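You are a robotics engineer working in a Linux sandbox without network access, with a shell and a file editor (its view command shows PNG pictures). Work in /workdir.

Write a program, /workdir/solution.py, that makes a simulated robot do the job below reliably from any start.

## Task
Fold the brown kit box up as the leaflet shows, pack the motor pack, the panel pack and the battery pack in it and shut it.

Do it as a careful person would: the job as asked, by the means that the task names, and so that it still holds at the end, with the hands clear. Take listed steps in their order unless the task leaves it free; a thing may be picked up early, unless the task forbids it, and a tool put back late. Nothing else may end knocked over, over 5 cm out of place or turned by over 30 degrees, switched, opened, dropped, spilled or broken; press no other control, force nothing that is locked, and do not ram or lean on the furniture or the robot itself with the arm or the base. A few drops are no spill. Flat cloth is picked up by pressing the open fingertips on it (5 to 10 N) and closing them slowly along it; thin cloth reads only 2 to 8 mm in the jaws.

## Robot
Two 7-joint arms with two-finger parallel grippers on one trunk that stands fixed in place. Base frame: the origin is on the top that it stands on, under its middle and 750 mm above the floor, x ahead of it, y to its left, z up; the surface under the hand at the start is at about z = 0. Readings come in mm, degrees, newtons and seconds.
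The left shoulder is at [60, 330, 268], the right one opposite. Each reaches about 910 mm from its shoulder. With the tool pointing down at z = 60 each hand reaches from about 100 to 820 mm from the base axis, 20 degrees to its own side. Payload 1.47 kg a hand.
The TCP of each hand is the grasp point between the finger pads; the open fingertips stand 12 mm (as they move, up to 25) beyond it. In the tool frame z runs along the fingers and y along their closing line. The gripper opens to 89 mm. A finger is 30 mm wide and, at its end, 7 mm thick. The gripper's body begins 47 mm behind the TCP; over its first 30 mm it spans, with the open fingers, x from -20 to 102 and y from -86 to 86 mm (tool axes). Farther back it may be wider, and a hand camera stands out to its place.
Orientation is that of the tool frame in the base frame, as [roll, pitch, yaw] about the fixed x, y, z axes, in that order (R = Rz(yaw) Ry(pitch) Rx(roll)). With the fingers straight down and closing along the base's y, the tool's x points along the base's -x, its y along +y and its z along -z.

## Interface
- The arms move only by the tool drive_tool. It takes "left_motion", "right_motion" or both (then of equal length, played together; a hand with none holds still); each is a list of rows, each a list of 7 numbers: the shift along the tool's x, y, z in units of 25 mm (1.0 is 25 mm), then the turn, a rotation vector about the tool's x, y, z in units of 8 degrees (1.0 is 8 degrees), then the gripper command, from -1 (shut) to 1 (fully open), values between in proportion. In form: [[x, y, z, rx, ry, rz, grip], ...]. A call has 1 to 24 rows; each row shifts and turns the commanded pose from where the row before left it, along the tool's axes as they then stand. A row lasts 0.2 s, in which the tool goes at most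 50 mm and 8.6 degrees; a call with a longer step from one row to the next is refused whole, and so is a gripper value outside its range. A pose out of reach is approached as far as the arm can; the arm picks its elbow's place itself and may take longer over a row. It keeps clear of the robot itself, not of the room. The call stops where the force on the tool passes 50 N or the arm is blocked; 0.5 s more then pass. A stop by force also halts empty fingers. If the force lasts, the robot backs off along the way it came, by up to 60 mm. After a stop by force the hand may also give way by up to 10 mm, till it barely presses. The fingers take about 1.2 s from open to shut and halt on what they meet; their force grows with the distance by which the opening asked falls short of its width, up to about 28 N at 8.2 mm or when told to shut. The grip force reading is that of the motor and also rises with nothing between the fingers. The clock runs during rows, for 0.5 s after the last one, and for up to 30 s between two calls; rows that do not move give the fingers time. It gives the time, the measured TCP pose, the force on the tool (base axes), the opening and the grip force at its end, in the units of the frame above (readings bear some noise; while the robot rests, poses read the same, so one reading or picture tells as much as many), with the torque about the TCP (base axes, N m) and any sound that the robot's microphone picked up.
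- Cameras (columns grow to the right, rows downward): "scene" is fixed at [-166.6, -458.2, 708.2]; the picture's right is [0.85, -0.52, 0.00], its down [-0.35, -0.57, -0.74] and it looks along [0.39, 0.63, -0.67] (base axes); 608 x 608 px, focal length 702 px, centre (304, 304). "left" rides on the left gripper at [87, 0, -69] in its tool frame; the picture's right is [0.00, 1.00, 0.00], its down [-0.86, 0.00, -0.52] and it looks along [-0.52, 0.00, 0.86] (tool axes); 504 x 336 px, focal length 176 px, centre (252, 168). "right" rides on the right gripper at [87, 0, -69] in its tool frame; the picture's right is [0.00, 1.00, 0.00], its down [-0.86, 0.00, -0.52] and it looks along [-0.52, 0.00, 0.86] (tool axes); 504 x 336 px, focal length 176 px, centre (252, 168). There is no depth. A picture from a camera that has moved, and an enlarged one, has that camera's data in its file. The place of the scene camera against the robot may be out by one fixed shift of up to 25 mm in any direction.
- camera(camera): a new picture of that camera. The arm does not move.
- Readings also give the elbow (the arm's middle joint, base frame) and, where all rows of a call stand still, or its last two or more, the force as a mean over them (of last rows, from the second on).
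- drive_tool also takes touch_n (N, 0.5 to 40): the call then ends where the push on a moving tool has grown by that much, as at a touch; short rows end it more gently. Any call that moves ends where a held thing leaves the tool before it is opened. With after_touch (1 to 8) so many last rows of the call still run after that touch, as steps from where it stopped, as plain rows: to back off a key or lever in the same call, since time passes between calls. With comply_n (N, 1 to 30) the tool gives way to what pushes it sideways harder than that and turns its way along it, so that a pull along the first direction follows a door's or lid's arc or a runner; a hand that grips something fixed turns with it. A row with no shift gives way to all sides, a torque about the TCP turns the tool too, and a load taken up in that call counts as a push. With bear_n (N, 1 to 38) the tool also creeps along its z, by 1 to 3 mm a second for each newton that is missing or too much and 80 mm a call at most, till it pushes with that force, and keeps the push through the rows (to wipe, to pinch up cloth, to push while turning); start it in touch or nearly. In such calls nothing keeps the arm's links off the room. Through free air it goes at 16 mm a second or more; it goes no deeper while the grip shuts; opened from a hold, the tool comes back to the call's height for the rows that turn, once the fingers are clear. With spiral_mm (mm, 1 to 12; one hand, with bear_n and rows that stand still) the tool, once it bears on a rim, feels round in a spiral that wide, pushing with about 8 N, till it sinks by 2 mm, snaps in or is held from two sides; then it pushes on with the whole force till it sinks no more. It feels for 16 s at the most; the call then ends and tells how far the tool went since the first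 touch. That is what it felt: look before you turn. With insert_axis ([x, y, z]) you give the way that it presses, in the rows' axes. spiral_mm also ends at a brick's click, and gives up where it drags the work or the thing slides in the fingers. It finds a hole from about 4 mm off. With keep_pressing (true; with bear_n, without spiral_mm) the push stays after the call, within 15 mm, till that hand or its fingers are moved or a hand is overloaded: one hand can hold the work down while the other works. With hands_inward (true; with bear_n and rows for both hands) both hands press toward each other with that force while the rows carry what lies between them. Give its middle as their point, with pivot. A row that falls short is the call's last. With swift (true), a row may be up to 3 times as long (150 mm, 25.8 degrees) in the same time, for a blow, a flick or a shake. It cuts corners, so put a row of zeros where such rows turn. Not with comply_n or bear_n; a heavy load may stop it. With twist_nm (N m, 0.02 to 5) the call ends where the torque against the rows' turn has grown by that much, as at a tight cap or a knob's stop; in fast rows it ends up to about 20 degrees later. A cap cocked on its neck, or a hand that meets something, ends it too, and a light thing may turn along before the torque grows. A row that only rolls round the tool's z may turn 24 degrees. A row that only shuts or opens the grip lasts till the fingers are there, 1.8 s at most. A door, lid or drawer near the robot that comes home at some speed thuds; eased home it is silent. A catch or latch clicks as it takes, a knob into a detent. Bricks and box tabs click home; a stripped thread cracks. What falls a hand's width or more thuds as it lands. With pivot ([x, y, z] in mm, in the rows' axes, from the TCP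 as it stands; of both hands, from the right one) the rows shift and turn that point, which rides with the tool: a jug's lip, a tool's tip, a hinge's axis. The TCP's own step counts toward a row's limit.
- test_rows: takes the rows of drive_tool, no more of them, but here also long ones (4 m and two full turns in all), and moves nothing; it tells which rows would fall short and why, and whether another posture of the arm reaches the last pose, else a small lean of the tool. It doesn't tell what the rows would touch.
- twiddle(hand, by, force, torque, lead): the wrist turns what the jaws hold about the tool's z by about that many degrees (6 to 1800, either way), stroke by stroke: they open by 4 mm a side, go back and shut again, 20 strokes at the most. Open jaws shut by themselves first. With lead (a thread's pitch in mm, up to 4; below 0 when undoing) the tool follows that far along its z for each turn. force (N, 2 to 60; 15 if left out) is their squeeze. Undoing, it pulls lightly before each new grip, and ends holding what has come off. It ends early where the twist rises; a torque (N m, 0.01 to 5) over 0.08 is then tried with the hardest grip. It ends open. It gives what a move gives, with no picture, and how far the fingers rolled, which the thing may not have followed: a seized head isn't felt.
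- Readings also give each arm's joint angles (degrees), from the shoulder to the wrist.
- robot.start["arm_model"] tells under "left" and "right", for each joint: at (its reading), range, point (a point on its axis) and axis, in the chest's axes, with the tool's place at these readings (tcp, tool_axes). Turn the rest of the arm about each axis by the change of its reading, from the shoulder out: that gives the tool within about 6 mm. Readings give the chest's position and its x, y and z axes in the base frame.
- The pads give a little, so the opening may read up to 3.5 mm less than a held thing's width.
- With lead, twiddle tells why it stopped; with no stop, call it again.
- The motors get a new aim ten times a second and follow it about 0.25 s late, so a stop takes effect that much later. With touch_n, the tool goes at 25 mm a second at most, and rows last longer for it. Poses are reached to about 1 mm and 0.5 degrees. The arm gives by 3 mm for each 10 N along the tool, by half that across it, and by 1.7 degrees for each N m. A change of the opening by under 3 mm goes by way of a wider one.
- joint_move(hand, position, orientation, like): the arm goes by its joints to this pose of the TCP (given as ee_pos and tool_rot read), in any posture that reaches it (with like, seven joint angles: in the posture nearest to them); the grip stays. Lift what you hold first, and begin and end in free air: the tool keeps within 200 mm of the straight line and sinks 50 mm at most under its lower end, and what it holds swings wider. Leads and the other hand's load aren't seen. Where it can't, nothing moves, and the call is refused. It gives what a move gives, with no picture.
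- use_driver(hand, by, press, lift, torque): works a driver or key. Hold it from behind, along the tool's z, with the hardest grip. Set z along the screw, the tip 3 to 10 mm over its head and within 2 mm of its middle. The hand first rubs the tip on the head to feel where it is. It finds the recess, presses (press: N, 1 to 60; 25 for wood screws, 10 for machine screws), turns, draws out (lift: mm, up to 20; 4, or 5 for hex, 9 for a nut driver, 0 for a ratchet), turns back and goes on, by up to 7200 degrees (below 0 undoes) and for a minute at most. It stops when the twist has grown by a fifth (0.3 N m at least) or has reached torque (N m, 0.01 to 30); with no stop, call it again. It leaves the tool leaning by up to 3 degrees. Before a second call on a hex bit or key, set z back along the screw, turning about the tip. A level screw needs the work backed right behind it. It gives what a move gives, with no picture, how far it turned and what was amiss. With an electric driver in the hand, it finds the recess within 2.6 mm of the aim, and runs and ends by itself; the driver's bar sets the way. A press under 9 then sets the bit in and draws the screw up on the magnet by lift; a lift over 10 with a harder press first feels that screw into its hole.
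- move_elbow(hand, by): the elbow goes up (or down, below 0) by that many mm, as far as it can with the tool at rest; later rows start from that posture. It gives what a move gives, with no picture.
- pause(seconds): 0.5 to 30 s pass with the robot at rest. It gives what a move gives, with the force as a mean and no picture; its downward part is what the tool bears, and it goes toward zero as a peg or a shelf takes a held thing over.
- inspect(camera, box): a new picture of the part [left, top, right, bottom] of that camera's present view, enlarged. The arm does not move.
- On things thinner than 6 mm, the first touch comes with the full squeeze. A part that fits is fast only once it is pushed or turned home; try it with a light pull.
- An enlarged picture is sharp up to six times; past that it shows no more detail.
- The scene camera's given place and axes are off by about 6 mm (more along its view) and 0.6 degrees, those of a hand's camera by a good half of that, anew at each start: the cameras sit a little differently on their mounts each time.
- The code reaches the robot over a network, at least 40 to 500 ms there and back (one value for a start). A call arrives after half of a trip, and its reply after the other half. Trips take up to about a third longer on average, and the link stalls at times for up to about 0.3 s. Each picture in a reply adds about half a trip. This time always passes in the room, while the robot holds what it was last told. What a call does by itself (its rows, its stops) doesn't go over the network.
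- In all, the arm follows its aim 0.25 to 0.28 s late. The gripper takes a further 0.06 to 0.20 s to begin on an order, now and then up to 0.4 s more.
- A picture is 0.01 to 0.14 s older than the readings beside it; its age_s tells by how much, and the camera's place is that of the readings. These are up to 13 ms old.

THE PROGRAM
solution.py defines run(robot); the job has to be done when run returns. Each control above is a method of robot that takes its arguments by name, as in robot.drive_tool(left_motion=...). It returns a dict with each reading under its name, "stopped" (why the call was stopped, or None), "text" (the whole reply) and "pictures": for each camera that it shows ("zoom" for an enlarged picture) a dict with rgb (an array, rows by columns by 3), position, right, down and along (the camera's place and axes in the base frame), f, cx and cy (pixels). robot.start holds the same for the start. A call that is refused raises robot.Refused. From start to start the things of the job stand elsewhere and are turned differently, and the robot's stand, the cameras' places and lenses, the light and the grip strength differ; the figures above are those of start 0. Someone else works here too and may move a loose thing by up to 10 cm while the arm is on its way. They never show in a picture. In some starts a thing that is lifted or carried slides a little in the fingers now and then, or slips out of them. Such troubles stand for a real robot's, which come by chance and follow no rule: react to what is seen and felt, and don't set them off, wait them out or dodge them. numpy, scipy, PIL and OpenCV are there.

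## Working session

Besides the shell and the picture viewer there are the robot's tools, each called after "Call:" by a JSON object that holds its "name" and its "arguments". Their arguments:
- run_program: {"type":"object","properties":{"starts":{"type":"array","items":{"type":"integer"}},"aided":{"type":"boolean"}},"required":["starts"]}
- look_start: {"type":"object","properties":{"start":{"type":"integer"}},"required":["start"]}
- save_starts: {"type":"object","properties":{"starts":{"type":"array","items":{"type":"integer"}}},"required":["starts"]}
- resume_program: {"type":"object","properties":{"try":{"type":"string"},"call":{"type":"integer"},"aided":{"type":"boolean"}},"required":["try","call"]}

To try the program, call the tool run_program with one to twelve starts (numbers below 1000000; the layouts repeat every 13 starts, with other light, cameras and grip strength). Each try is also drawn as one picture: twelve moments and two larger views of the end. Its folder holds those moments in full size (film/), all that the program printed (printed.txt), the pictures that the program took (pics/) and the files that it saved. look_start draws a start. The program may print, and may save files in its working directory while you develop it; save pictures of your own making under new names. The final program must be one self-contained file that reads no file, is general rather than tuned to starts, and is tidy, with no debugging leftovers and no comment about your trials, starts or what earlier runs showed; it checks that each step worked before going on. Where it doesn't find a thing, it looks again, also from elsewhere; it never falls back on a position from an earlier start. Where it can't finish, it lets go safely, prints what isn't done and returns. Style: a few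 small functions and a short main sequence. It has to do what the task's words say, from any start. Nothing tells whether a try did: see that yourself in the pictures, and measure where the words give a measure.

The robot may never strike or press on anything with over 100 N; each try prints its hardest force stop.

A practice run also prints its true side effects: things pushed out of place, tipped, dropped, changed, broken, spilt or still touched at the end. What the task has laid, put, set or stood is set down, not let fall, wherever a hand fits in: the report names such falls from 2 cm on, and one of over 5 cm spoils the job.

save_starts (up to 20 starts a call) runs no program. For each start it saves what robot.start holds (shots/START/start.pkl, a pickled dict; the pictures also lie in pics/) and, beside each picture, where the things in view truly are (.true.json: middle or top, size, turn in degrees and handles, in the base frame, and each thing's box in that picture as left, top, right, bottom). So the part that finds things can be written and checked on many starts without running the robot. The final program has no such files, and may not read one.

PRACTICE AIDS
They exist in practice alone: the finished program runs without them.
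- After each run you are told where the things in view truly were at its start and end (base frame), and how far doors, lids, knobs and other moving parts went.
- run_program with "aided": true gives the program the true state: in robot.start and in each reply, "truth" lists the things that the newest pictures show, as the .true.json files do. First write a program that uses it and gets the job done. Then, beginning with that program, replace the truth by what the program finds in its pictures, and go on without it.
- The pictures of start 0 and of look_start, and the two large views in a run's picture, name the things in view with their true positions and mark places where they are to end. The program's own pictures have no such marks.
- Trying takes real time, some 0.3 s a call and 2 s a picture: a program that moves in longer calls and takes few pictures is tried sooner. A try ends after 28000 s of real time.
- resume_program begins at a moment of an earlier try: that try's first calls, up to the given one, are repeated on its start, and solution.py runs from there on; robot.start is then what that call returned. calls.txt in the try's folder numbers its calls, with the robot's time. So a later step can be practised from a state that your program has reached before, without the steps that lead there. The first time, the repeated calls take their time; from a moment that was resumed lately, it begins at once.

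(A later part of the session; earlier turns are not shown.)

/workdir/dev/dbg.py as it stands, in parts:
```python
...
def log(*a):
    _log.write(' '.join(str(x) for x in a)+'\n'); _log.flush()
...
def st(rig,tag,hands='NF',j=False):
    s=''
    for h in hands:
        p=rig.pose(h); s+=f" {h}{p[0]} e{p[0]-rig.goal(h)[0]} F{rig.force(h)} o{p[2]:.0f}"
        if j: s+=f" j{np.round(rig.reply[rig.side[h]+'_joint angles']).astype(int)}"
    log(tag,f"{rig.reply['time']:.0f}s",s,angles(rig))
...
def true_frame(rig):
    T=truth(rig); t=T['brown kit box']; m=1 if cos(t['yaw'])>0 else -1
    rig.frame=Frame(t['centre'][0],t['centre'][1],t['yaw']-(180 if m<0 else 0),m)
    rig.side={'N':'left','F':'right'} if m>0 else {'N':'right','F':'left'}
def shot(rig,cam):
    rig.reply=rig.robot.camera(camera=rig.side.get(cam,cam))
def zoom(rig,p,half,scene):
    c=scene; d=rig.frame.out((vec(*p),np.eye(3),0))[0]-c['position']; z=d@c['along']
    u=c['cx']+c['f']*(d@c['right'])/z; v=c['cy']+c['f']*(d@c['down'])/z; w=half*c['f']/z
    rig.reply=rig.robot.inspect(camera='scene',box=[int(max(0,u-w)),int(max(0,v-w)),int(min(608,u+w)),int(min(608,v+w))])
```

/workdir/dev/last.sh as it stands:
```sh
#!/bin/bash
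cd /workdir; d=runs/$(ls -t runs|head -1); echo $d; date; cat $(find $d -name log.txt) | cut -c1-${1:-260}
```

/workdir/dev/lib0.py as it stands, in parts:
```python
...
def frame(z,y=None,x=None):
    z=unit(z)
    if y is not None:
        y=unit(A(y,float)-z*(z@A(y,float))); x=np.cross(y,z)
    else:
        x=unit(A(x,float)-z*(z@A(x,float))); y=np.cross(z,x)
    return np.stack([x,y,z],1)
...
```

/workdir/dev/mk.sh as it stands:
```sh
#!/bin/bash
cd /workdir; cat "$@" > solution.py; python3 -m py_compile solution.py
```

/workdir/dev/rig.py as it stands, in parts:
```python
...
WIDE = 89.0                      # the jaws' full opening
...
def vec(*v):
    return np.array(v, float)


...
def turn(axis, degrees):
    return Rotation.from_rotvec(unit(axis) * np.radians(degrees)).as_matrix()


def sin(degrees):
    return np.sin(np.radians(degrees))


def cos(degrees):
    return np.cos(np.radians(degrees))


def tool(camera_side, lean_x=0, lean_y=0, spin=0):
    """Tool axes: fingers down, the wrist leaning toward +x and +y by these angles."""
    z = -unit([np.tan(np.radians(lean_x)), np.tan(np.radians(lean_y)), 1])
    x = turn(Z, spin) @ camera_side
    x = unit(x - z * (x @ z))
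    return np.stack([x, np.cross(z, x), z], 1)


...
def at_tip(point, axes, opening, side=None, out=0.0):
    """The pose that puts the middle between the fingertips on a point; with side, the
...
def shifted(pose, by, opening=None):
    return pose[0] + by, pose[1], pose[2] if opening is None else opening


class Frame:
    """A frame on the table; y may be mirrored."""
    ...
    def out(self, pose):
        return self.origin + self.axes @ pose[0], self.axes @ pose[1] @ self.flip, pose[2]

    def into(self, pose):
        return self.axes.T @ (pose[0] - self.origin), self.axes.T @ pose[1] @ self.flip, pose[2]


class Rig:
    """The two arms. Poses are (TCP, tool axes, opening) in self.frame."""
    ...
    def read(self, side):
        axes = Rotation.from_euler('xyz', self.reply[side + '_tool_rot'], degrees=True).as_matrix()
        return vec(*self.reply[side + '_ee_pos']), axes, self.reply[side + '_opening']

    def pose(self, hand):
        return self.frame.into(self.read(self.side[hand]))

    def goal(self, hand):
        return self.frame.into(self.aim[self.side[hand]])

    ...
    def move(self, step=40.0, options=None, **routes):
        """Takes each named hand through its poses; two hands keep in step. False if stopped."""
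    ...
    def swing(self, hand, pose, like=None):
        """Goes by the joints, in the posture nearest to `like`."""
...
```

```bash
cd /workdir && cat dev/u.py dev/kin.py dev/sols.py dev/m.py; cat shots/3/pics/000_scene.true.json | head -c 6000
```

```text
import json, numpy as np, cv2, glob
from PIL import Image
def load(p):
    p=p[:-4] if p.endswith('.png') else p
    d=json.load(open(p+'.json')); d['rgb']=np.array(Image.open(p+'.png').convert('RGB')); return d
def proj(pic,P):
    d=np.asarray(P,float)-np.array(pic['position'])
    z=d@np.array(pic['along'])
    return np.stack([pic['cx']+pic['f']*(d@np.array(pic['right']))/z, pic['cy']+pic['f']*(d@np.array(pic['down']))/z],-1),z
def plane(pic,o,ex,ey,w,h,res):
    u,v=np.meshgrid(np.arange(int(w/res))*res,np.arange(int(h/res))*res)
    P=np.array(o)+u[...,None]*np.array(ex)+v[...,None]*np.array(ey)
    uv,z=proj(pic,P); uv=(uv-0.5).astype(np.float32)
    H,W=pic['rgb'].shape[:2]
    ok=(z>0)&(uv[...,0]>=0)&(uv[...,0]<=W-1)&(uv[...,1]>=0)&(uv[...,1]<=H-1)
    return cv2.remap(pic['rgb'],uv[...,0],uv[...,1],cv2.INTER_CUBIC),ok
import numpy as np, pickle
from scipy.spatial.transform import Rotation as Rot
S=pickle.load(open('/workdir/shots/0/start.pkl','rb'))
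def rv(a,t):
    K=np.array([[0,-a[2],a[1]],[a[2],0,-a[0]],[-a[1],a[0],0]]); return np.eye(3)+np.sin(t)*K+(1-np.cos(t))*K@K
class Arm:
    def __init__(s,h):
        m=S['arm_model'][h]; s.at=np.radians(m['at']); s.rng=np.radians(m['range']); o=np.array([0,0,268.])
        s.pt=np.array(m['point'])+o; s.ax=np.array(m['axis']); s.ax/=np.linalg.norm(s.ax,axis=1)[:,None]; s.tcp=np.array(m['tcp'])+o; s.R0=np.array(m['tool_axes']).T
    def fk(s,q):
        R=np.eye(3); t=np.zeros(3); P=[];Ax=[]
        for i in range(7):
            P.append(R@s.pt[i]+t); Ax.append(R@s.ax[i])
            r=rv(s.ax[i],q[i]-s.at[i]); t=t+R@(s.pt[i]-r@s.pt[i]); R=R@r
        return R@s.tcp+t,R@s.R0,np.array(P),np.array(Ax)
    def ik(s,p,R,q0,it=80):
        q=np.array(q0,float)
        for k in range(it):
            x,Q,P,Ax=s.fk(q); e=np.r_[(p-x)/300,Rot.from_matrix(R@Q.T).as_rotvec()]
            if np.linalg.norm(e)<1e-3: return q
            J=np.r_[np.cross(Ax,x-P).T/300,Ax.T]
            d=J.T@np.linalg.solve(J@J.T+1e-3*np.eye(6),e); d*=min(1,0.4/np.abs(d).max())
            q=np.clip(q+d,s.rng[:,0],s.rng[:,1])
        return None
import sys; sys.path.insert(0,'/workdir/dev')
from kin import *
from rig import *
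np.set_printoptions(precision=0,suppress=True,linewidth=200)
rng=np.random.default_rng(0)
def sols(h,pose,n=60):
    a=Arm(h); out=[]
    for k in range(n):
        q=a.ik(pose[0],pose[1],np.radians([rng.uniform(-60,170),rng.uniform(-70,30),rng.uniform(-90,90),rng.uniform(120,175),rng.uniform(-90,90),rng.uniform(0,100),rng.uniform(-170,170)]))
        if q is None: continue
        x,R,P,Ax=a.fk(q); m=np.degrees(np.minimum(q-a.rng[:,0],a.rng[:,1]-q))
        if P[3][2]>420 and m.min()>2: out.append((np.degrees(q),P[3],P[4]))
    out.sort(key=lambda o:o[0][6])
    for o in out[::max(1,len(out)//8)]: print('  ',*o)
if __name__=='__main__':
  print('N near side'); sols('left',at_tip(vec(10,100,0),tool(Y,-5),45,-X))
  print('N near side high'); sols('left',at_tip(vec(10,120,150),tool(Y,-5),45,-X))
  print('F far side'); sols('right',at_tip(vec(300,100,0),tool(Y,5),45,X))
import sys,glob,os
from PIL import Image, ImageDraw
# montage: m.py [run] pattern cols size
run=sys.argv[1]
if run=='-': run=sorted(glob.glob('/workdir/runs/*'),key=os.path.getmtime)[-1]
else: run=glob.glob(f'/workdir/runs/{run}*')[0]
pat=sys.argv[2]; cols=int(sys.argv[3]); sz=int(sys.argv[4])
fs=sorted(glob.glob(f'{run}/{pat}'))
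if len(sys.argv)>5: fs=eval('fs['+sys.argv[5]+']')
ims=[Image.open(f).convert('RGB') for f in fs]
h=int(sz*ims[0].height/ims[0].width)
W=Image.new('RGB',(sz*cols,h*((len(ims)+cols-1)//cols)))
for i,(f,m) in enumerate(zip(fs,ims)):
    k=min(sz/m.width,h/m.height); m=m.resize((int(m.width*k),int(m.height*k)),Image.LANCZOS); ImageDraw.Draw(m).text((3,3),os.path.basename(f),fill=(255,255,0)); W.paste(m,((i%cols)*sz,(i//cols)*h))
W.save('/tmp/m.png'); print(run,len(fs))
{"time_s": 0.0, "things": [{"name": "brown kit box", "centre": [174.0, 145.0, 2.0], "size": [193.0, 143.0, 3.0], "yaw": -12.0, "tilt": 0, "foot_top_z": [0.0, 3.0], "box": [180, 252, 313, 351]}, {"name": "motor pack", "centre": [197.0, -169.0, 22.0], "size": [62.0, 40.0, 28.0], "yaw": -63.0, "tilt": 0, "foot_top_z": [8.0, 36.0], "box": [329, 425, 382, 476]}, {"name": "brown kit box inside", "top": [174.0, 147.0, 3.0], "size": [166.0, 106.0], "yaw": -12.0}, {"name": "panel pack", "centre": [270.0, -140.0, 17.0], "size": [74.0, 52.0, 18.0], "yaw": -72.0, "tilt": 0, "foot_top_z": [8.0, 26.0], "box": [356, 382, 417, 442]}, {"name": "battery pack", "centre": [342.0, -111.0, 18.0], "size": [56.0, 33.0, 19.0], "yaw": -60.0, "tilt": 0, "foot_top_z": [8.0, 27.0], "box": [394, 355, 438, 393]}, {"name": "box leaflet", "centre": [473.0, 211.0, 133.0], "size": [420.0, 193.0, 265.0], "yaw": -81.0, "tilt": 0, "foot_top_z": [0.0, 265.0], "box": [265, 8, 528, 311]}, {"name": "brown kit box right back ear", "centre": [312.0, 213.0, 2.0], "handles": [[312.0, 234.0, 2.0]], "moves": "turns", "axis": [0.98, -0.21, 0.0], "pivot": [307.0, 187.0, 2.0], "now": 0.0, "shut_open": [90.0, 0.0], "box": [282, 225, 314, 253]}, {"name": "brown kit box right side", "centre": [292.0, 120.0, 2.0], "moves": "turns", "axis": [-0.21, -0.98, 0.0], "pivot":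 [268.0, 125.0, 2.0], "now": 0.0, "shut_open": [90.0, 0.0], "box": [289, 247, 340, 319]}, {"name": "brown kit box right lid wing", "centre": [321.0, 307.0, 2.0], "handles": [[337.0, 315.0, 2.0]], "moves": "turns", "axis": [-0.21, -0.98, 0.0], "pivot": [303.0, 308.0, 2.0], "now": 0.0, "shut_open": [90.0, 0.0], "box": [261, 181, 292, 229]}, {"name": "pack board", "centre": [270.0, -140.0, 4.0], "size": [130.0, 240.0, 8.0], "yaw": -68.0, "tilt": 0, "foot_top_z": [0.0, 8.0], "box": [302, 335, 464, 506]}, {"name": "brown kit box right front ear", "centre": [272.0, 25.0, 2.0], "handles": [[263.0, 3.0, 2.0]], "moves": "turns", "axis": [-0.98, 0.21, 0.0], "pivot": [278.0, 53.0, 2.0], "now": -0.0, "shut_open": [90.0, 0.0], "box": [314, 312, 346, 350]}, {"name": "brown kit box back wall", "centre": [194.0, 239.0, 2.0], "moves": "turns", "axis": [0.98, -0.21, 0.0], "pivot": [189.0, 215.0, 2.0], "now": -0.0, "shut_open": [90.0, 0.0], "box": [176, 231, 288, 279]}, {"name": "brown kit box lid", "centre": [213.0, 327.0, 2.0], "moves": "turns", "axis": [0.98, -0.21, 0.0], "pivot": [199.0, 262.0, 2.0], "now": 0.0, "shut_open": [90.0, 0.0], "box": [164, 178, 279, 256]}, {"name": "brown kit box lid flap", "centre": [231.0, 411.0, 2.0], "handles": [[234.0, 423.0, 2.0]], "moves": "turns", "axis": [0.98, -0.21, 0.0], "pivot": [227.0, 392.0, 2.0], "now": 0.0, "shut_open": [90.0, 0.0], "box": [167, 165, 257, 199]}, {"name": "brown kit box front wall", "centre": [154.0, 52.0, 2.0], "moves": "turns", "axis": [-0.98, 0.21, 0.0], "pivot": [159.0, 75.0, 2.0], "now": -0.0, "shut_open": [90.0, 0.0], "box": [198, 320, 322, 372]}, {"name": "brown kit box wall top", "centre": [148.0, 25.0, 2.0], "moves": "turns", "axis": [-0.98, 0.21, 0.0], "pivot": [149.0, 28.0, 2.0], "now": -0.0, "shut_open": [90.0, 0.0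], "box": [222, 346, 321, 376]}]}
```

View /workdir/start0/pics/000_scene.png

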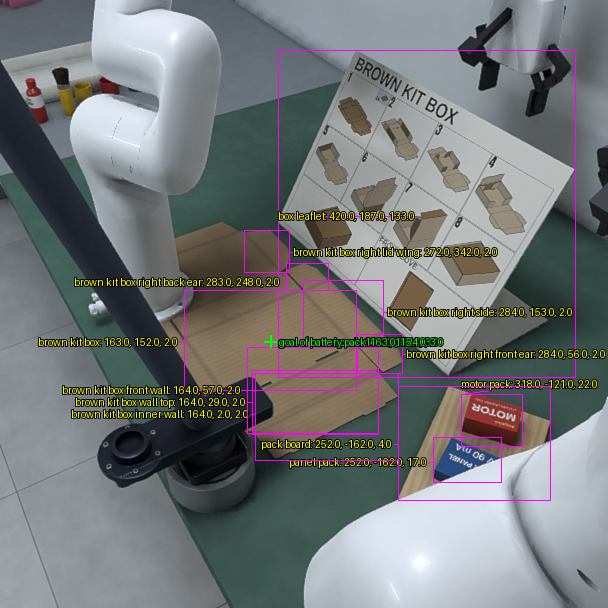

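```bash
cd /workdir && ls runs/* | head -60; ls pics; cat solution.py | tail -60
```

```text
runs/002_start0:
calls.txt
film
film.png
pics
printed.txt
solution.py

runs/003_start2:
calls.txt
film
film.png
pics
printed.txt
solution.py

runs/004_start2:
calls.txt
film
film.png
pics
printed.txt
solution.py

runs/005_start3:
calls.txt
film
film.png
pics
printed.txt
solution.py

runs/006_start6:
calls.txt
film
film.png
log.txt
pics
printed.txt
solution.py

runs/007_start3:
calls.txt
film
film.png
log.txt
pics
printed.txt
solution.py

runs/008_start3:
calls.txt
film
film.png
log.txt
pics
printed.txt
solution.py

runs/009_start3:
                q,Q,g=p[i:i+24][-1]; s.cmd[h]=(q,Q); s.grip[h]=g
                if s.last['stopped'] or kw: s.sync(h)
            if s.last['stopped']:
                print('  stopped:',s.last['stopped']); break
        return s.last
    def go(s,h,p=None,R=None,g=None,n=None,mm=30,deg=8,**kw):
        return s.play(**{h:s.line(h,p,R,g,n,mm,deg)},**kw)
    def jm(s,h,p,R,like=None):
        kw={} if like is None else {'like':[float(v) for v in like]}
        s.last=s.r.joint_move(hand=h,position=[float(v) for v in p],orientation=[float(v) for v in Rot.from_matrix(R).as_euler('xyz',degrees=True)],**kw)
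        s.sync(h); return s.last
    def show(s,tag=''):
        L=s.last
        print(tag,'t',L['time'],' | '.join(f"{h[0]} p{A(L[h+'_ee_pos'])} err{s.pose(h)[0]-s.cmd[h][0]} F{A(L[h+'_contact_force'])} o{L[h+'_opening']}" for h in ('left','right')))
def zoom_at(b,P,half,cam='scene'):
    c=b.scene; d=A(P)-c['position']; z=d@c['along']
    u=c['cx']+c['f']*(d@c['right'])/z; v=c['cy']+c['f']*(d@c['down'])/z; w=half*c['f']/z
    b.last=b.r.inspect(camera='scene',box=[int(max(0,u-w)),int(max(0,v-w)),int(min(608,u+w)),int(min(608,v+w))]); return b.last
def truth(b): return {t['name'].replace('brown kit box ',''):t for t in b.last.get('truth',[])}
def angles(b):
    T=truth(b); s=' '.join(f"{''.join(w[0] for w in n.split()) if len(n.split())>1 else n}={t['now']:.0f}" for n,t in sorted(T.items()) if abs(t.get('now',0))>0.6)
    if 'brown kit box' in T: t=T['brown kit box']; s+=f" box {t['centre']} {t['yaw']} tilt {t['tilt']}"
    return s
def tiplen(op): return 55*np.sqrt(1-((op/2-9)/55)**2)-29.9
class Box:
    def __init__(s,c,yaw): s.c=A([c[0],c[1],0.]); s.R=rot([0,0,1],yaw)
    def P(s,*p): return s.c+s.R@A(p if len(p)==3 else p[0],float)
    def V(s,*p): return s.R@A(p if len(p)==3 else p[0],float)
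    def inv(s,p): return s.R.T@(A(p)-s.c)
def true_box(b):
    T=truth(b); t=T['brown kit box']; return Box(t['centre'],t['yaw'])
_log=open('log.txt','w')
def print(*a,**k):
    _log.write(' '.join(str(x) for x in a)+'\n'); _log.flush()
def st(b,B,tag,hands=('left','right')):
    L=b.last
    print(tag,L['time'],' | '.join(f"{h[0]} {B.inv(L[h+'_ee_pos'])} e{B.R.T@(b.pose(h)[0]-b.cmd[h][0])} F{B.R.T@A(L[h+'_contact_force'])} o{L[h+'_opening']}" for h in hands),angles(b))
def run(robot):
    b=Bot(robot)
    B=true_box(b); TL=tiplen(0)
    b.cmd['right']=(b.cmd['right'][0],b.cmd['right'][1])
    st(b,B,'start')
    Rl=frame(B.V(-0.35,0,-1),x=B.V(0,1,0))
    def at(th,r=38,off=0):  # closed fingers, lowest inner corner on the outer face of the wall
        t=np.radians(th); q=B.P(96.3+r*np.cos(t)+(1.5+off)*np.sin(t),0,1.5+r*np.sin(t)-(1.5+off)*np.cos(t))
        s=np.sign(Rl[:,1]@B.V(1,0,0))
        return q-Rl[:,2]*TL+Rl[:,1]*s*6
    b.go('left',b.cmd['left'][0]+[0,0,40])
    b.go('left',at(50,r=70),Rl,g=-1); b.go('left',n=4)
    b.go('left',at(35,r=60)); b.go('left',at(35))
    for top,wait in ((110,0),(110,10),(130,0),(150,0),(150,10),(165,0),(175,0)):
        path=[(at(t),Rl,-1) for t in np.r_[np.arange(60,top,10),top]]
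        b.play(left=path); st(b,B,f'top {top}',['left'])
        if wait: b.last=robot.pause(seconds=wait); st(b,B,'waited',['left'])
        if top==150 and wait==0: b.last=robot.camera(camera='right')
        for t in (top-20,top-40):
            b.play(left=[(at(t+10),Rl,-1),(at(t),Rl,-1)]+[(at(t),Rl,-1)]*3); st(b,B,f'  back {t}',['left'])
        b.play(left=[(at(t),Rl,-1) for t in np.r_[np.arange(top-50,45,-10),45]]); print('  free',angles(b))
        b.last=robot.pause(seconds=3); print('  3s',angles(b))
    b.last=robot.pause(seconds=25); print(angles(b))
```

```bash
cd /workdir && cat > dev/s1.py <<'EOF'
def world(rig):
    return Frame(0,0,0,rig.frame.mirror)
def drag(rig,to,hand='F'):
    """to: (x,y,yaw) in mirrored world"""
    m=rig.frame.mirror
    grab=at_tip(vec(0,0,3),tool(Y),WIDE)
    rig.move(**{hand:[shifted(grab,Z*120),shifted(grab,Z*10)]})
    rig.move(options=dict(bear_n=12),**{hand:[rig.goal(hand)]*5}); st(rig,'pressed',hand,1)
    new=Frame(to[0],to[1]*m,to[2]*m,m)
    here=rig.pose(hand)
    end=rig.frame.into(new.out(here))
    rig.move(step=12,options=dict(bear_n=12),**{hand:[end]}); st(rig,'dragged',hand,1)
    rig.frame=new
    rig.move(**{hand:[shifted(rig.pose(hand),Z*100)]})
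    shot(rig,hand); st(rig,'after',hand)
def run(robot):
    rig=Rig(robot); true_frame(rig); scene=robot.start['pictures']['scene']
    st(rig,'start',j=1)
    drag(rig,(155,150,0))
    true_frame(rig)
    op=45
    def side_pose(s,th,over=0,y=-45,lean=5):
        r=48.7-over
        p=vec(s*(96.3+r*cos(th)),y,max(-0.5,1.5+r*sin(th)-12*min(1,th/20)-2))
        return at_tip(p,tool(Y,s*lean),op,s*X)
    hi=lambda p,h: shifted(p,Z*h)
    n0,f0=side_pose(-1,0,-8),side_pose(1,0,-8)
    rig.move(F=[hi(f0,100)])
    rig.move(N=[hi(rig.goal('N'),0)[:2]+(op,)])
    try:
        rig.swing('N',hi(n0,170),[118,-55,-14,166,-17,71,-154])
    except robot.Refused as e: log('refused',e)
    st(rig,'swung',j=1)
    rig.move(N=[hi(n0,30),n0],F=[hi(f0,30),f0]); st(rig,'down',j=1)
    zoom(rig,(0,0,30),220,scene)
    for over in (0,2,4,5,6):
        rig.move(step=3,N=[side_pose(-1,0,over)]*2,F=[side_pose(1,0,over)]*2); st(rig,f'over {over}')
    for a,b in ((0,10),(10,20),(20,40),(40,70),(70,95)):
        ths=np.arange(a+5,b+1,5); o=lambda t: 6 if t<30 else 3
        rig.move(N=[side_pose(-1,t,o(t)) for t in ths],F=[side_pose(1,t,o(t)) for t in ths])
        zoom(rig,(0,0,30),220,scene); st(rig,f'th {b}')
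    rig.move(N=[hi(rig.goal('N'),60)],F=[hi(rig.goal('F'),60)])
    zoom(rig,(0,0,30),220,scene); st(rig,'end',j=1)
EOF
dev/mk.sh dev/rig.py dev/dbg.py dev/s1.py
```

```text
(no output)
```

Call:
{"name": "run_program", "arguments": {"starts": [3], "aided": true}}

```text
start 3: the program crashed; ended at 8 s after 5 calls; force stops 0; side effects: none; picture: runs/010_start3/film.png
truly, at the start (base frame, mm): brown kit box middle [174.0, 145.0, 2.0], turned -12.0 degrees; motor pack middle [197.0, -169.0, 22.0], turned -63.0 degrees; brown kit box inside top [174.0, 147.0, 3.0], turned -12.0 degrees; panel pack middle [270.0, -140.0, 17.0], turned -72.0 degrees; battery pack middle [342.0, -111.0, 18.0], turned -60.0 degrees; box leaflet middle [473.0, 211.0, 133.0], turned -81.0 degrees; brown kit box right back ear middle [312.0, 213.0, 2.0], turned to 0.0 degrees (shut 90.0, open 0.0); brown kit box right side middle [292.0, 120.0, 2.0], turned to 0.0 degrees (shut 90.0, open 0.0); brown kit box right lid wing middle [321.0, 307.0, 2.0], turned to 0.0 degrees (shut 90.0, open 0.0); pack board middle [270.0, -140.0, 4.0], turned -68.0 degrees; brown kit box right front ear middle [272.0, 25.0, 2.0], turned to -0.0 degrees (shut 90.0, open 0.0); brown kit box back wall middle [194.0, 239.0, 2.0], turned to -0.0 degrees (shut 90.0, open 0.0); brown kit box lid middle [213.0, 327.0, 2.0], turned to 0.0 degrees (shut 90.0, open 0.0); brown kit box lid flap middle [231.0, 411.0, 2.0], turned to 0.0 degrees (shut 90.0, open 0.0); brown kit box front wall middle [154.0, 52.0, 2.0], turned to -0.0 degrees (shut 90.0, open 0.0); brown kit box wall top middle [148.0, 25.0, 2.0], turned to -0.0 degrees (shut 90.0, open 0.0)
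truly, at the end (base frame, mm): brown kit box middle [166.0, 152.0, 2.0], turned -11.0 degrees; motor pack middle [197.0, -169.0, 22.0], turned -63.0 degrees; brown kit box inside top [167.0, 154.0, 3.0], turned -11.0 degrees; panel pack middle [270.0, -140.0, 17.0], turned -72.0 degrees; battery pack middle [342.0, -111.0, 18.0], turned -60.0 degrees; brown kit box front wall middle [149.0, 58.0, 2.0], turned to 0.2 degrees (shut 90.0, open 0.0); brown kit box back wall middle [184.0, 246.0, 2.0], turned to -0.0 degrees (shut 90.0, open 0.0); brown kit box left side middle [48.0, 174.0, 2.0], turned to 0.1 degrees (shut 90.0, open 0.0); brown kit box wall top middle [144.0, 31.0, 2.0], turned to -0.0 degrees (shut 90.0, open 0.0); brown kit box right side middle [285.0, 130.0, 2.0], turned to 0.1 degrees (shut 90.0, open 0.0); brown kit box left front ear middle [30.0, 78.0, 2.0], turned to 0.0 degrees (shut 90.0, open 0.0); brown kit box inner wall middle [139.0, 5.0, 2.0], turned to -0.0 degrees (shut 90.0, open 0.0); brown kit box left back ear middle [65.0, 268.0, 2.0], turned to 0.1 degrees (shut 90.0, open 0.0); brown kit box right front ear middle [267.0, 34.0, 2.0], turned to 0.0 degrees (shut 90.0, open 0.0); brown kit box right back ear middle [302.0, 224.0, 2.0], turned to 0.1 degrees (shut 90.0, open 0.0); box leaflet middle [473.0, 211.0, 133.0], turned -81.0 degrees
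truly, parts that move: brown kit box right back ear turns from 90 (shut) to 0 (open) degrees: 0 at the start, 0 to 0.1 on the way, 0.1 at the end; brown kit box right side turns from 90 (shut) to 0 (open) degrees: 0 at the start, 0 to 0.1 on the way, 0.1 at the end; brown kit box right lid wing turns from 90 (shut) to 0 (open) degrees: 0 at the start, 0 to 0 on the way, 0 at the end; brown kit box right front ear turns from 90 (shut) to 0 (open) degrees: -0 at the start, -0 to -0 on the way, 0 at the end; brown kit box back wall turns from 90 (shut) to 0 (open) degrees: -0 at the start, -0 to -0 on the way, -0 at the end; brown kit box lid turns from 90 (shut) to 0 (open) degrees: 0 at the start, 0 to 0 on the way, 0 at the end; brown kit box lid flap turns from 90 (shut) to 0 (open) degrees: 0 at the start, 0 to 0 on the way, 0 at the end; brown kit box front wall turns from 90 (shut) to 0 (open) degrees: -0 at the start, -0 to 0.2 on the way, 0.2 at the end
Traceback (most recent call last):
  File "solution.py", line 200, in run
    drag(rig,(155,150,0))
    ~~~~^^^^^^^^^^^^^^^^^
  File "solution.py", line 196, in drag
    shot(rig,hand); st(rig,'after',hand)
                    ~~^^^^^^^^^^^^^^^^^^
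  File "solution.py", line 162, in st
    p=rig.pose(h); s+=f" {h}{p[0]} e{p[0]-rig.goal(h)[0]} F{rig.force(h)} o{p[2]:.0f}"
  File "solution.py", line 94, in pose
    return self.frame.into(self.read(self.side[hand]))
                           ~~~~~~~~~^^^^^^^^^^^^^^^^^
  File "solution.py", line 90, in read
    axes = Rotation.from_euler('xyz', self.reply[side + '_tool_rot'], degrees=True).as_matrix()
                                      ~~~~~~~~~~^^^^^^^^^^^^^^^^^^^^
KeyError: 'right_tool_rot'
```

```bash
cd /workdir && dev/last.sh
```

```text
runs/010_start3
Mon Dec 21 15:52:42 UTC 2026
start 0s  N[235.7  92.3 283.3] e[0. 0. 0.] F[ 0.6 -0.3 -0.6] o89 j[  39  -18  -15  125   -5   72 -154] F[ 320.5 -225.4  290.4] e[0. 0. 0.] F[0.3 0.3 0.6] o89 j[  83  -18  -50  118  -14   74 -142]  box[0 0 2] 0 t0
pressed 6s  F[ 1.   2.1 14.8] e[0. 0. 0.] F[ 0.2 -5.4 14.2] o89 j[ 91  25 -14 124  11  32 -10]  box[0 1 2] 0 t0
dragged 6s  F[-16.4   4.1  14.5] e[0. 0. 0.] F[ 3.7 -2.1 11.5] o90 j[ 90  25 -12 124   8  32 -16]  box[-9  5  2] 1 t0
```

```bash
cd /workdir && python3 - <<'EOF'
s=open('dev/dbg.py').read()
s=s.replace("rig.reply=rig.robot.camera(camera=rig.side.get(cam,cam))","rig.reply={**rig.reply,**rig.robot.camera(camera=rig.side.get(cam,cam))}")
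s=s.replace("rig.reply=rig.robot.inspect(camera='scene',box=[int(max(0,u-w)),int(max(0,v-w)),int(min(608,u+w)),int(min(608,v+w))])","rig.reply={**rig.reply,**rig.robot.inspect(camera='scene',box=[int(max(0,u-w)),int(max(0,v-w)),int(min(608,u+w)),int(min(608,v+w))])}")
open('dev/dbg.py','w').write(s)
EOF
cat > dev/s0.py <<'EOF'
def drag(rig,at,axes,d,dyaw,n=12,hand='F',op=WIDE):
    true_frame(rig)
    grab=at_tip(vec(*at,3),axes,op)
    rig.move(**{hand:[shifted(grab,Z*60),shifted(grab,Z*4)]})
    rig.move(options=dict(bear_n=n),**{hand:[rig.goal(hand)]*4}); st(rig,'pressed',hand,1)
    here=rig.pose(hand); R=turn(Z,dyaw)
    ends=[(turn(Z,dyaw*t)@here[0]+vec(*d,0)*t,turn(Z,dyaw*t)@here[1],op) for t in np.arange(1,9)/8]
    rig.move(step=12,options=dict(bear_n=n),**{hand:ends}); st(rig,f'dragged {d} {dyaw}',hand,1)
    log(rig.reply[rig.side[hand]+'_ft_torque'])
    rig.move(**{hand:[shifted(rig.pose(hand),Z*60)]})
def run(robot):
    rig=Rig(robot); true_frame(rig); scene=robot.start['pictures']['scene']
    st(rig,'start',j=1)
    drag(rig,(0,0),tool(Y),(0,-40),0)
    drag(rig,(0,0),tool(Y),(-70,0),0)
    drag(rig,(0,0),tool(Y),(70,0),0)
    drag(rig,(0,0),tool(Y),(0,0),-10)
    drag(rig,(120,0),tool(-X),(0,0),10)
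    drag(rig,(120,0),tool(-X),(0,0),12,n=5)
    drag(rig,(120,-70),tool(-X),(0,0),-12,n=8,op=60)
EOF
dev/mk.sh dev/rig.py dev/dbg.py dev/s0.py
```

```text
(no output)
```

Call:
{"name": "run_program", "arguments": {"starts": [3], "aided": true}}

```text
start 3: the program ran to its end; ended at 47 s after 28 calls; force stops 0; side effects: none; picture: runs/011_start3/film.png
truly, at the start (base frame, mm): brown kit box middle [174.0, 145.0, 2.0], turned -12.0 degrees; motor pack middle [197.0, -169.0, 22.0], turned -63.0 degrees; brown kit box inside top [174.0, 147.0, 3.0], turned -12.0 degrees; panel pack middle [270.0, -140.0, 17.0], turned -72.0 degrees; battery pack middle [342.0, -111.0, 18.0], turned -60.0 degrees; box leaflet middle [473.0, 211.0, 133.0], turned -81.0 degrees; brown kit box right back ear middle [312.0, 213.0, 2.0], turned to 0.0 degrees (shut 90.0, open 0.0); brown kit box right side middle [292.0, 120.0, 2.0], turned to 0.0 degrees (shut 90.0, open 0.0); brown kit box right lid wing middle [321.0, 307.0, 2.0], turned to 0.0 degrees (shut 90.0, open 0.0); pack board middle [270.0, -140.0, 4.0], turned -68.0 degrees; brown kit box right front ear middle [272.0, 25.0, 2.0], turned to -0.0 degrees (shut 90.0, open 0.0); brown kit box back wall middle [194.0, 239.0, 2.0], turned to -0.0 degrees (shut 90.0, open 0.0); brown kit box lid middle [213.0, 327.0, 2.0], turned to 0.0 degrees (shut 90.0, open 0.0); brown kit box lid flap middle [231.0, 411.0, 2.0], turned to 0.0 degrees (shut 90.0, open 0.0); brown kit box front wall middle [154.0, 52.0, 2.0], turned to -0.0 degrees (shut 90.0, open 0.0); brown kit box wall top middle [148.0, 25.0, 2.0], turned to -0.0 degrees (shut 90.0, open 0.0)
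truly, at the end (base frame, mm): brown kit box middle [166.0, 130.0, 2.0], turned -4.0 degrees; motor pack middle [197.0, -169.0, 22.0], turned -63.0 degrees; brown kit box inside top [166.0, 132.0, 3.0], turned -4.0 degrees; panel pack middle [270.0, -140.0, 17.0], turned -72.0 degrees; battery pack middle [342.0, -111.0, 18.0], turned -60.0 degrees; brown kit box right front ear middle [280.0, 25.0, 2.0], turned to -0.0 degrees (shut 90.0, open 0.0); brown kit box right side middle [286.0, 122.0, 2.0], turned to 0.0 degrees (shut 90.0, open 0.0); brown kit box front wall middle [159.0, 35.0, 2.0], turned to 0.0 degrees (shut 90.0, open 0.0); brown kit box wall top middle [158.0, 7.0, 2.0], turned to 0.0 degrees (shut 90.0, open 0.0); brown kit box inner wall middle [156.0, -20.0, 2.0], turned to 0.0 degrees (shut 90.0, open 0.0); brown kit box right back ear middle [292.0, 217.0, 2.0], turned to 1.1 degrees (shut 90.0, open 0.0); pack board middle [270.0, -140.0, 4.0], turned -68.0 degrees; box leaflet middle [473.0, 211.0, 133.0], turned -81.0 degrees; brown kit box back wall middle [172.0, 226.0, 2.0], turned to -0.0 degrees (shut 90.0, open 0.0); brown kit box left side middle [45.0, 138.0, 2.0], turned to 0.2 degrees (shut 90.0, open 0.0); brown kit box right lid wing middle [288.0, 312.0, 2.0], turned to 0.2 degrees (shut 90.0, open 0.0)
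truly, parts that move: brown kit box right back ear turns from 90 (shut) to 0 (open) degrees: 0 at the start, 0 to 1.1 on the way, 1.1 at the end; brown kit box right side turns from 90 (shut) to 0 (open) degrees: 0 at the start, 0 to 0.3 on the way, 0 at the end; brown kit box right lid wing turns from 90 (shut) to 0 (open) degrees: 0 at the start, 0 to 0.2 on the way, 0.2 at the end; brown kit box right front ear turns from 90 (shut) to 0 (open) degrees: -0 at the start, -0 to 0.3 on the way, -0 at the end; brown kit box back wall turns from 90 (shut) to 0 (open) degrees: -0 at the start, -0 to -0 on the way, -0 at the end; brown kit box lid turns from 90 (shut) to 0 (open) degrees: 0 at the start, 0 to 0 on the way, 0 at the end; brown kit box lid flap turns from 90 (shut) to 0 (open) degrees: 0 at the start, 0 to 0 on the way, 0 at the end; brown kit box front wall turns from 90 (shut) to 0 (open) degrees: -0 at the start, -0 to 0.2 on the way, 0 at the end
```

```bash
cd /workdir && dev/last.sh
```

```text
runs/011_start3
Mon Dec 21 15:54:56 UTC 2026
start 0s  N[235.7  92.3 283.3] e[0. 0. 0.] F[ 0.6 -0.3 -0.6] o89 j[  39  -18  -15  125   -5   72 -154] F[ 320.5 -225.4  290.4] e[0. 0. 0.] F[0.3 0.3 0.6] o89 j[  83  -18  -50  118  -14   74 -142]  box[0 0 2] 0 t0
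pressed 5s  F[ 1.9  1.6 14.8] e[0. 0. 0.] F[ 0.2 -5.2 13.5] o89 j[ 93  26 -17 124  13  32 -11]  box[0 1 2] 0 t0
dragged (0, -40) 0 7s  F[  1.4 -34.3  13.1] e[0. 0. 0.] F[ 0.1  3.  10.4] o91 j[ 94  21 -17 132  13  28 -11]  box[  0 -28   2] 0 t0
[-0.04, -0.02, 0.01]
   ! stopped in row 2 (right hand): the held thing left the tool; the commanded pose is now the measured one
pressed 11s  F[-2.  -2.3 14.9] e[0. 0. 0.] F[ 1.2 -3.5 12.8] o89 j[ 92  21 -15 131  11  29  -9]  box[0 1 2] 0 t0
dragged (-70, 0) 0 13s  F[-69.   -0.1  14.3] e[0. 0. 0.] F[ 3.7 -1.  11.2] o90 j[ 99  22 -13 130   9  30   1]  box[-50   6   2] -4 t0
[-0.09, -0.36, -0.06]
pressed 17s  F[-0.8 -1.8 14.9] e[0. 0. 0.] F[ 1.3 -3.8 12. ] o89 j[ 95  22 -12 129  10  30   2]  box[0 0 2] 0 t0
dragged (70, 0) 0 19s  F[64.1 -0.2 13.8] e[0. 0. 0.] F[-5.2 -1.8 12. ] o90 j[ 87  21 -12 130  11  29  -9]  box[46  5  2] 4 t0
[0.08, 0.43, -0.03]
   ! stopped in row 2 (right hand): the held thing left the tool; the commanded pose is now the measured one
pressed 23s  F[-1.3 -1.9 15. ] e[0. 0. 0.] F[-0.  -3.8 10.4] o89 j[ 87  22 -10 129   7  30  -6]  box[0 1 2] 0 t0
dragged (0, 0) -10 25s  F[-0.9  1.3 14.3] e[0. 0. 0.] F[ 0.8  0.6 13.7] o90 j[ 89  22 -11 129   8  30   2]  box[0 2 2] 0 t0
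[-0.08, -0.09, 0.43]
pressed 31s  F[119.4  -3.9  14.7] e[0. 0. 0.] F[-0.4 -2.6 12. ] o90 j[  65   24   -3  126    2   32 -106]  box[0 0 2] 0 t0
dragged (0, 0) 10 33s  F[118.9  15.4  13.9] e[0. 0. 0.] F[ 0.3 -4.3 11.2] o90 j[  64   26   -1  121    0   34 -113]  box[1 1 2] 6 t0
[-0.35, 0.05, -0.12]
pressed 37s  F[119.    0.7  15.1] e[0. 0. 0.] F[-2.  -1.4  6.6] o89 j[  62   26    1  122    0   32 -111]  box[0 0 2] 0 t0
dragged (0, 0) 12 40s  F[117.4  24.4  15.3] e[0. 0. 0.] F[ 0. -1.  5.] o89 j[  60   29    4  117   -3   35 -120]  box[2 6 2] 7 t0
[-0.13, -0.02, 0.07]
pressed 44s  F[120.2 -70.   23.7] e[0. 0. 0.] F[-2.1 -2.3  8.6] o61 j[  55   19    4  131   -3   30 -120]  box[0 0 2] 0 t0
dragged (0, 0) -12 46s  F[105.2 -90.   23.2] e[0. 0. 0.] F[2.  2.9 6.5] o61 j[  56   15    3  137   -1   27 -109]  box[-5 -3  2] -5 t0
[0.15, -0.07, -0.07]
```

```bash
cd /workdir && cat > dev/place.py <<'EOF'
def place(rig,to,hand='F'):
    """closed-loop drag using truth; to: (x,y,yaw) in mirrored world"""
    for k in range(5):
        true_frame(rig); m=rig.frame.mirror
        new=Frame(to[0],to[1]*m,to[2]*m,m)
        d=rig.frame.axes.T@(new.origin-rig.frame.origin); dyaw=(new.yaw-rig.frame.yaw)*m
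        log('place',d,dyaw)
        if np.hypot(*d[:2])<6 and abs(dyaw)<2.1: break
        if abs(dyaw)>2.1: at,axes,gain,g2=(120,0),tool(-X),1.6,0.0
        else: at,axes,gain,g2=(0,50),tool(Y),0,1.3
        grab=at_tip(vec(*at,3),axes,WIDE)
        rig.move(**{hand:[shifted(grab,Z*40),shifted(grab,Z*2)]})
        rig.move(options=dict(bear_n=6),**{hand:[rig.goal(hand)]*3})
        here=rig.pose(hand)
        ends=[(here[0]+d*g2*t,turn(Z,dyaw*gain*t)@here[1],WIDE) for t in np.arange(1,5)/4]
        rig.move(step=20,options=dict(bear_n=6),**{hand:ends}); st(rig,'dragged',hand)
        rig.move(**{hand:[shifted(rig.pose(hand),Z*60)]})
    true_frame(rig)
hi=lambda p,h: shifted(p,Z*h)
EOF
cat > dev/s1.py <<'EOF'
def run(robot):
    rig=Rig(robot); true_frame(rig); scene=robot.start['pictures']['scene']
    st(rig,'start',j=1)
    rig.move(F=[at_tip(vec(60,0,200),tool(Y),WIDE)])
    place(rig,(155,150,0))
    op=45
    def side_pose(s,th,over=0,y=-45,lean=5):
        r=48.7-over
        p=vec(s*(96.3+r*cos(th)),y,max(-0.5,1.5+r*sin(th)-12*min(1,th/20)-2))
        return at_tip(p,tool(Y,s*lean),op,s*X)
    n0,f0=side_pose(-1,0,-8),side_pose(1,0,-8)
    rig.move(F=[hi(f0,100)])
    rig.move(N=[hi(rig.goal('N'),0)[:2]+(op,)])
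    try:
        rig.swing('N',hi(n0,170),[118,-55,-14,166,-17,71,-154])
    except robot.Refused as e: log('refused',e)
    st(rig,'swung',j=1)
    rig.move(N=[hi(n0,30),n0],F=[hi(f0,30),f0]); st(rig,'down',j=1)
    zoom(rig,(0,0,30),220,scene)
    for over in (0,2,4,5,6):
        rig.move(step=3,N=[side_pose(-1,0,over)]*2,F=[side_pose(1,0,over)]*2); st(rig,f'over {over}')
    for a,b in ((0,10),(10,20),(20,40),(40,70),(70,95)):
        ths=np.arange(a+5,b+1,5); o=lambda t: 6 if t<30 else 3
        rig.move(N=[side_pose(-1,t,o(t)) for t in ths],F=[side_pose(1,t,o(t)) for t in ths])
        zoom(rig,(0,0,30),220,scene); st(rig,f'th {b}')
    rig.move(N=[hi(rig.goal('N'),60)],F=[hi(rig.goal('F'),60)])
    zoom(rig,(0,0,30),220,scene); st(rig,'end',j=1)
EOF
dev/mk.sh dev/rig.py dev/dbg.py dev/place.py dev/s1.py
```

```text
(no output)
```

Call:
{"name": "run_program", "arguments": {"starts": [3], "aided": true}}

```text
start 3: the program ran to its end; ended at 55 s after 43 calls; force stops 0; side effects: none; picture: runs/012_start3/film.png
truly, at the start (base frame, mm): brown kit box middle [174.0, 145.0, 2.0], turned -12.0 degrees; motor pack middle [197.0, -169.0, 22.0], turned -63.0 degrees; brown kit box inside top [174.0, 147.0, 3.0], turned -12.0 degrees; panel pack middle [270.0, -140.0, 17.0], turned -72.0 degrees; battery pack middle [342.0, -111.0, 18.0], turned -60.0 degrees; box leaflet middle [473.0, 211.0, 133.0], turned -81.0 degrees; brown kit box right back ear middle [312.0, 213.0, 2.0], turned to 0.0 degrees (shut 90.0, open 0.0); brown kit box right side middle [292.0, 120.0, 2.0], turned to 0.0 degrees (shut 90.0, open 0.0); brown kit box right lid wing middle [321.0, 307.0, 2.0], turned to 0.0 degrees (shut 90.0, open 0.0); pack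 board middle [270.0, -140.0, 4.0], turned -68.0 degrees; brown kit box right front ear middle [272.0, 25.0, 2.0], turned to -0.0 degrees (shut 90.0, open 0.0); brown kit box back wall middle [194.0, 239.0, 2.0], turned to -0.0 degrees (shut 90.0, open 0.0); brown kit box lid middle [213.0, 327.0, 2.0], turned to 0.0 degrees (shut 90.0, open 0.0); brown kit box lid flap middle [231.0, 411.0, 2.0], turned to 0.0 degrees (shut 90.0, open 0.0); brown kit box front wall middle [154.0, 52.0, 2.0], turned to -0.0 degrees (shut 90.0, open 0.0); brown kit box wall top middle [148.0, 25.0, 2.0], turned to -0.0 degrees (shut 90.0, open 0.0)
truly, at the end (base frame, mm): brown kit box middle [179.0, 145.0, 2.0], turned -15.0 degrees; motor pack middle [197.0, -169.0, 22.0], turned -63.0 degrees; brown kit box inside top [179.0, 147.0, 3.0], turned -15.0 degrees; panel pack middle [270.0, -140.0, 17.0], turned -72.0 degrees; battery pack middle [342.0, -111.0, 18.0], turned -60.0 degrees; brown kit box right side middle [279.0, 118.0, 24.0], turned to 71.6 degrees (shut 90.0, open 0.0); brown kit box right front ear middle [255.0, 24.0, 24.0], turned to -1.3 degrees (shut 90.0, open 0.0); brown kit box left front ear middle [39.0, 82.0, 11.0], turned to 0.1 degrees (shut 90.0, open 0.0); brown kit box left side middle [64.0, 176.0, 11.0], turned to 23.1 degrees (shut 90.0, open 0.0); brown kit box front wall middle [154.0, 53.0, 2.0], turned to 0.0 degrees (shut 90.0, open 0.0); brown kit box wall top middle [147.0, 26.0, 2.0], turned to -0.0 degrees (shut 90.0, open 0.0); brown kit box inner wall middle [140.0, 0.0, 2.0], turned to -0.0 degrees (shut 90.0, open 0.0); brown kit box right back ear middle [305.0, 210.0, 24.0], turned to -1.4 degrees (shut 90.0, open 0.0); brown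 kit box back wall middle [204.0, 238.0, 2.0], turned to -0.0 degrees (shut 90.0, open 0.0); pack board middle [270.0, -140.0, 4.0], turned -68.0 degrees; brown kit box right lid wing middle [334.0, 299.0, 2.0], turned to 0.0 degrees (shut 90.0, open 0.0)
truly, parts that move: brown kit box right back ear turns from 90 (shut) to 0 (open) degrees: 0 at the start, -1.5 to 0.3 on the way, -1.4 at the end; brown kit box right side turns from 90 (shut) to 0 (open) degrees: 0 at the start, 0 to 135.5 on the way, 71.6 at the end; brown kit box right lid wing turns from 90 (shut) to 0 (open) degrees: 0 at the start, 0 to 0 on the way, 0 at the end; brown kit box right front ear turns from 90 (shut) to 0 (open) degrees: -0 at the start, -1.4 to 0.1 on the way, -1.3 at the end; brown kit box back wall turns from 90 (shut) to 0 (open) degrees: -0 at the start, -0.1 to -0 on the way, -0 at the end; brown kit box lid turns from 90 (shut) to 0 (open) degrees: 0 at the start, 0 to 0 on the way, -0 at the end; brown kit box lid flap turns from 90 (shut) to 0 (open) degrees: 0 at the start, 0 to 0 on the way, 0 at the end; brown kit box front wall turns from 90 (shut) to 0 (open) degrees: -0 at the start, -0 to 0.2 on the way, 0 at the end
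```

```bash
cd /workdir && dev/last.sh
```

```text
runs/012_start3
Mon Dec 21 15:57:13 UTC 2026
start 0s  N[235.7  92.3 283.3] e[0. 0. 0.] F[ 0.6 -0.3 -0.6] o89 j[  39  -18  -15  125   -5   72 -154] F[ 320.5 -225.4  290.4] e[0. 0. 0.] F[0.3 0.3 0.6] o89 j[  83  -18  -50  118  -14   74 -142]  box[0 0 2] 0 t0
place [-19.6   0.9   0. ] 12.0
dragged 9s  F[120.6   1.3  14.8] e[0. 0. 0.] F[0.7 0.5 5.9] o89  box[1 0 2] 1 t0
place [-20.8   2.1   0. ] 11.0
dragged 14s  F[119.2   0.1  15.3] e[0. 0. 0.] F[-0.2 -1.3  7. ] o89  box[0 0 2] 0 t0
place [-20.8   2.1   0. ] 11.0
dragged 19s  F[121.2   2.1  14.9] e[0. 0. 0.] F[-1.  -0.3  6.7] o89  box[0 0 2] 0 t0
place [-20.8   2.1   0. ] 11.0
dragged 24s  F[119.7  -1.4  15. ] e[0. 0. 0.] F[0.8 1.1 4.9] o89  box[ 1 -1  2] 0 t0
place [-21.9   2.9   0. ] 11.0
dragged 29s  F[119.3   0.1  15.1] e[0. 0. 0.] F[ 0.3 -0.8  7.5] o89  box[-1 -2  2] 1 t0
swung 38s  N[-132.5  -45.   194.2] e[ 0.1  0.  -0.6] F[-0.2 -0.1  0.3] o45 j[ 121  -58  -16  164  -20   76 -162] F[132.1 -45.6 122. ] e[-0.5 -0.6 -2.8] F[-1.   0.6  0.3] o46 j[ 67   9 -10 124   8  49 -28]  box[0 0 2] 0 t0
down 39s  N[-133.1  -45.9   25.8] e[-0.5 -0.9  1. ] F[-0.6  1.8  6.3] o45 j[ 115  -24  -25  179  -34   27 -156] F[134.9 -44.8  24.8] e[2.3 0.2 0. ] F[ 1.3 -1.6  7.7] o46 j[ 69  22 -11 127  15  35 -34]  box[0 0 2] 0 t0
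over 0 41s  N[-126.4  -46.    25.7] e[-1.8 -1.   0.9] F[-2.1  0.4  3.6] o45 F[129.  -44.2  25.4] e[4.4 0.8 0.6] F[ 4.8 -1.   7.8] o46  box[0 0 2] 0 t0
over 2 42s  N[-123.2  -46.1   25.7] e[-0.5 -1.1  0.9] F[-2.2 -0.4  3.9] o45 F[126.9 -43.7  25.4] e[4.3 1.3 0.6] F[ 5.4 -0.9  8.4] o47  box[0 0 2] 0 t0
over 4 43s  N[-121.8  -45.3   25.6] e[-1.2 -0.3  0.8] F[-3.1  0.2  1.1] o45 F[124.2 -43.8  25.3] e[3.6 1.2 0.5] F[ 4.9 -0.7  5.1] o47  box[2 1 2] 0 t0
over 5 44s  N[-120.9  -45.3   25.7] e[-1.2 -0.3  0.9] F[-6.5 -1.3  3.1] o46 F[124.  -43.8  25.2] e[4.4 1.2 0.4] F[5.3 1.3 6.6] o47  box[2 1 2] 0 t0
over 6 45s  N[-120.6  -45.2   25.6] e[-2.  -0.2  0.8] F[-8.5 -0.6  4. ] o46 F[123.9 -43.8  25.1] e[5.3 1.2 0.3] F[7.7 0.6 5.6] o47  box[2 1 2] 0 t0
th 10 46s  N[-120.3  -44.4   26. ] e[-2.3  0.6 -0.2] F[-10.7  -0.6   0.3] o47 F[124.  -44.6  25.4] e[ 6.1  0.4 -0.8] F[9.2 1.2 1.7] o47  box[3 1 2] 0 t0
th 20 47s  N[-119.4  -44.5   26.2] e[-3.3  0.5 -1.2] F[-12.7  -0.2  -0.5] o47 F[124.1 -45.4  25.4] e[ 8.  -0.4 -2. ] F[12.3  1.7 -0.4] o48  box[3 1 2] -1 t0
th 40 49s  N[-114.7  -43.8   40.9] e[-3.8  1.2 -1.3] F[-15.    0.4   2.1] o48 F[121.9 -46.   41.3] e[11.  -1.  -0.9] F[15.3 -0.3  0.9] o48 ns=19 fs=20 box[5 1 2] -1 t0
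th 70 51s  N[-99.  -44.3  59.8] e[-7.5  0.7  4.1] F[-24.5   5.6  22.4] o50 F[104.9 -45.2  62.8] e[13.4 -0.2  7.1] F[18.7 -5.2 16.8] o49 nbe=-5 ns=49 fs=54 box[5 1 2] -1 t0
th 95 54s  N[-72.9 -44.3  57.8] e[-1.   0.7 -0.5] F[ 0.2  0.1 -0.6] o44 F[ 71.5 -46.1  56.6] e[-0.5 -1.1 -1.7] F[ 2.4 -0.3  3.3] o46 ns=23 fs=136 box[26  2  2] -1 t0
end 55s  N[-70.9 -43.8 119.4] e[1.1 1.2 1.1] F[ 0.3 -0.5  0.7] o44 j[ 118  -57  -39  172  -41   65 -165] F[ 71.  -47.3 114.3] e[-1.  -2.3 -4. ] F[ 0.5  0.1 -0.7] o45 j[ 75   6 -10 129   8  46 -21] ns=23 fs=72 box[3 5 2] -5 t0
```

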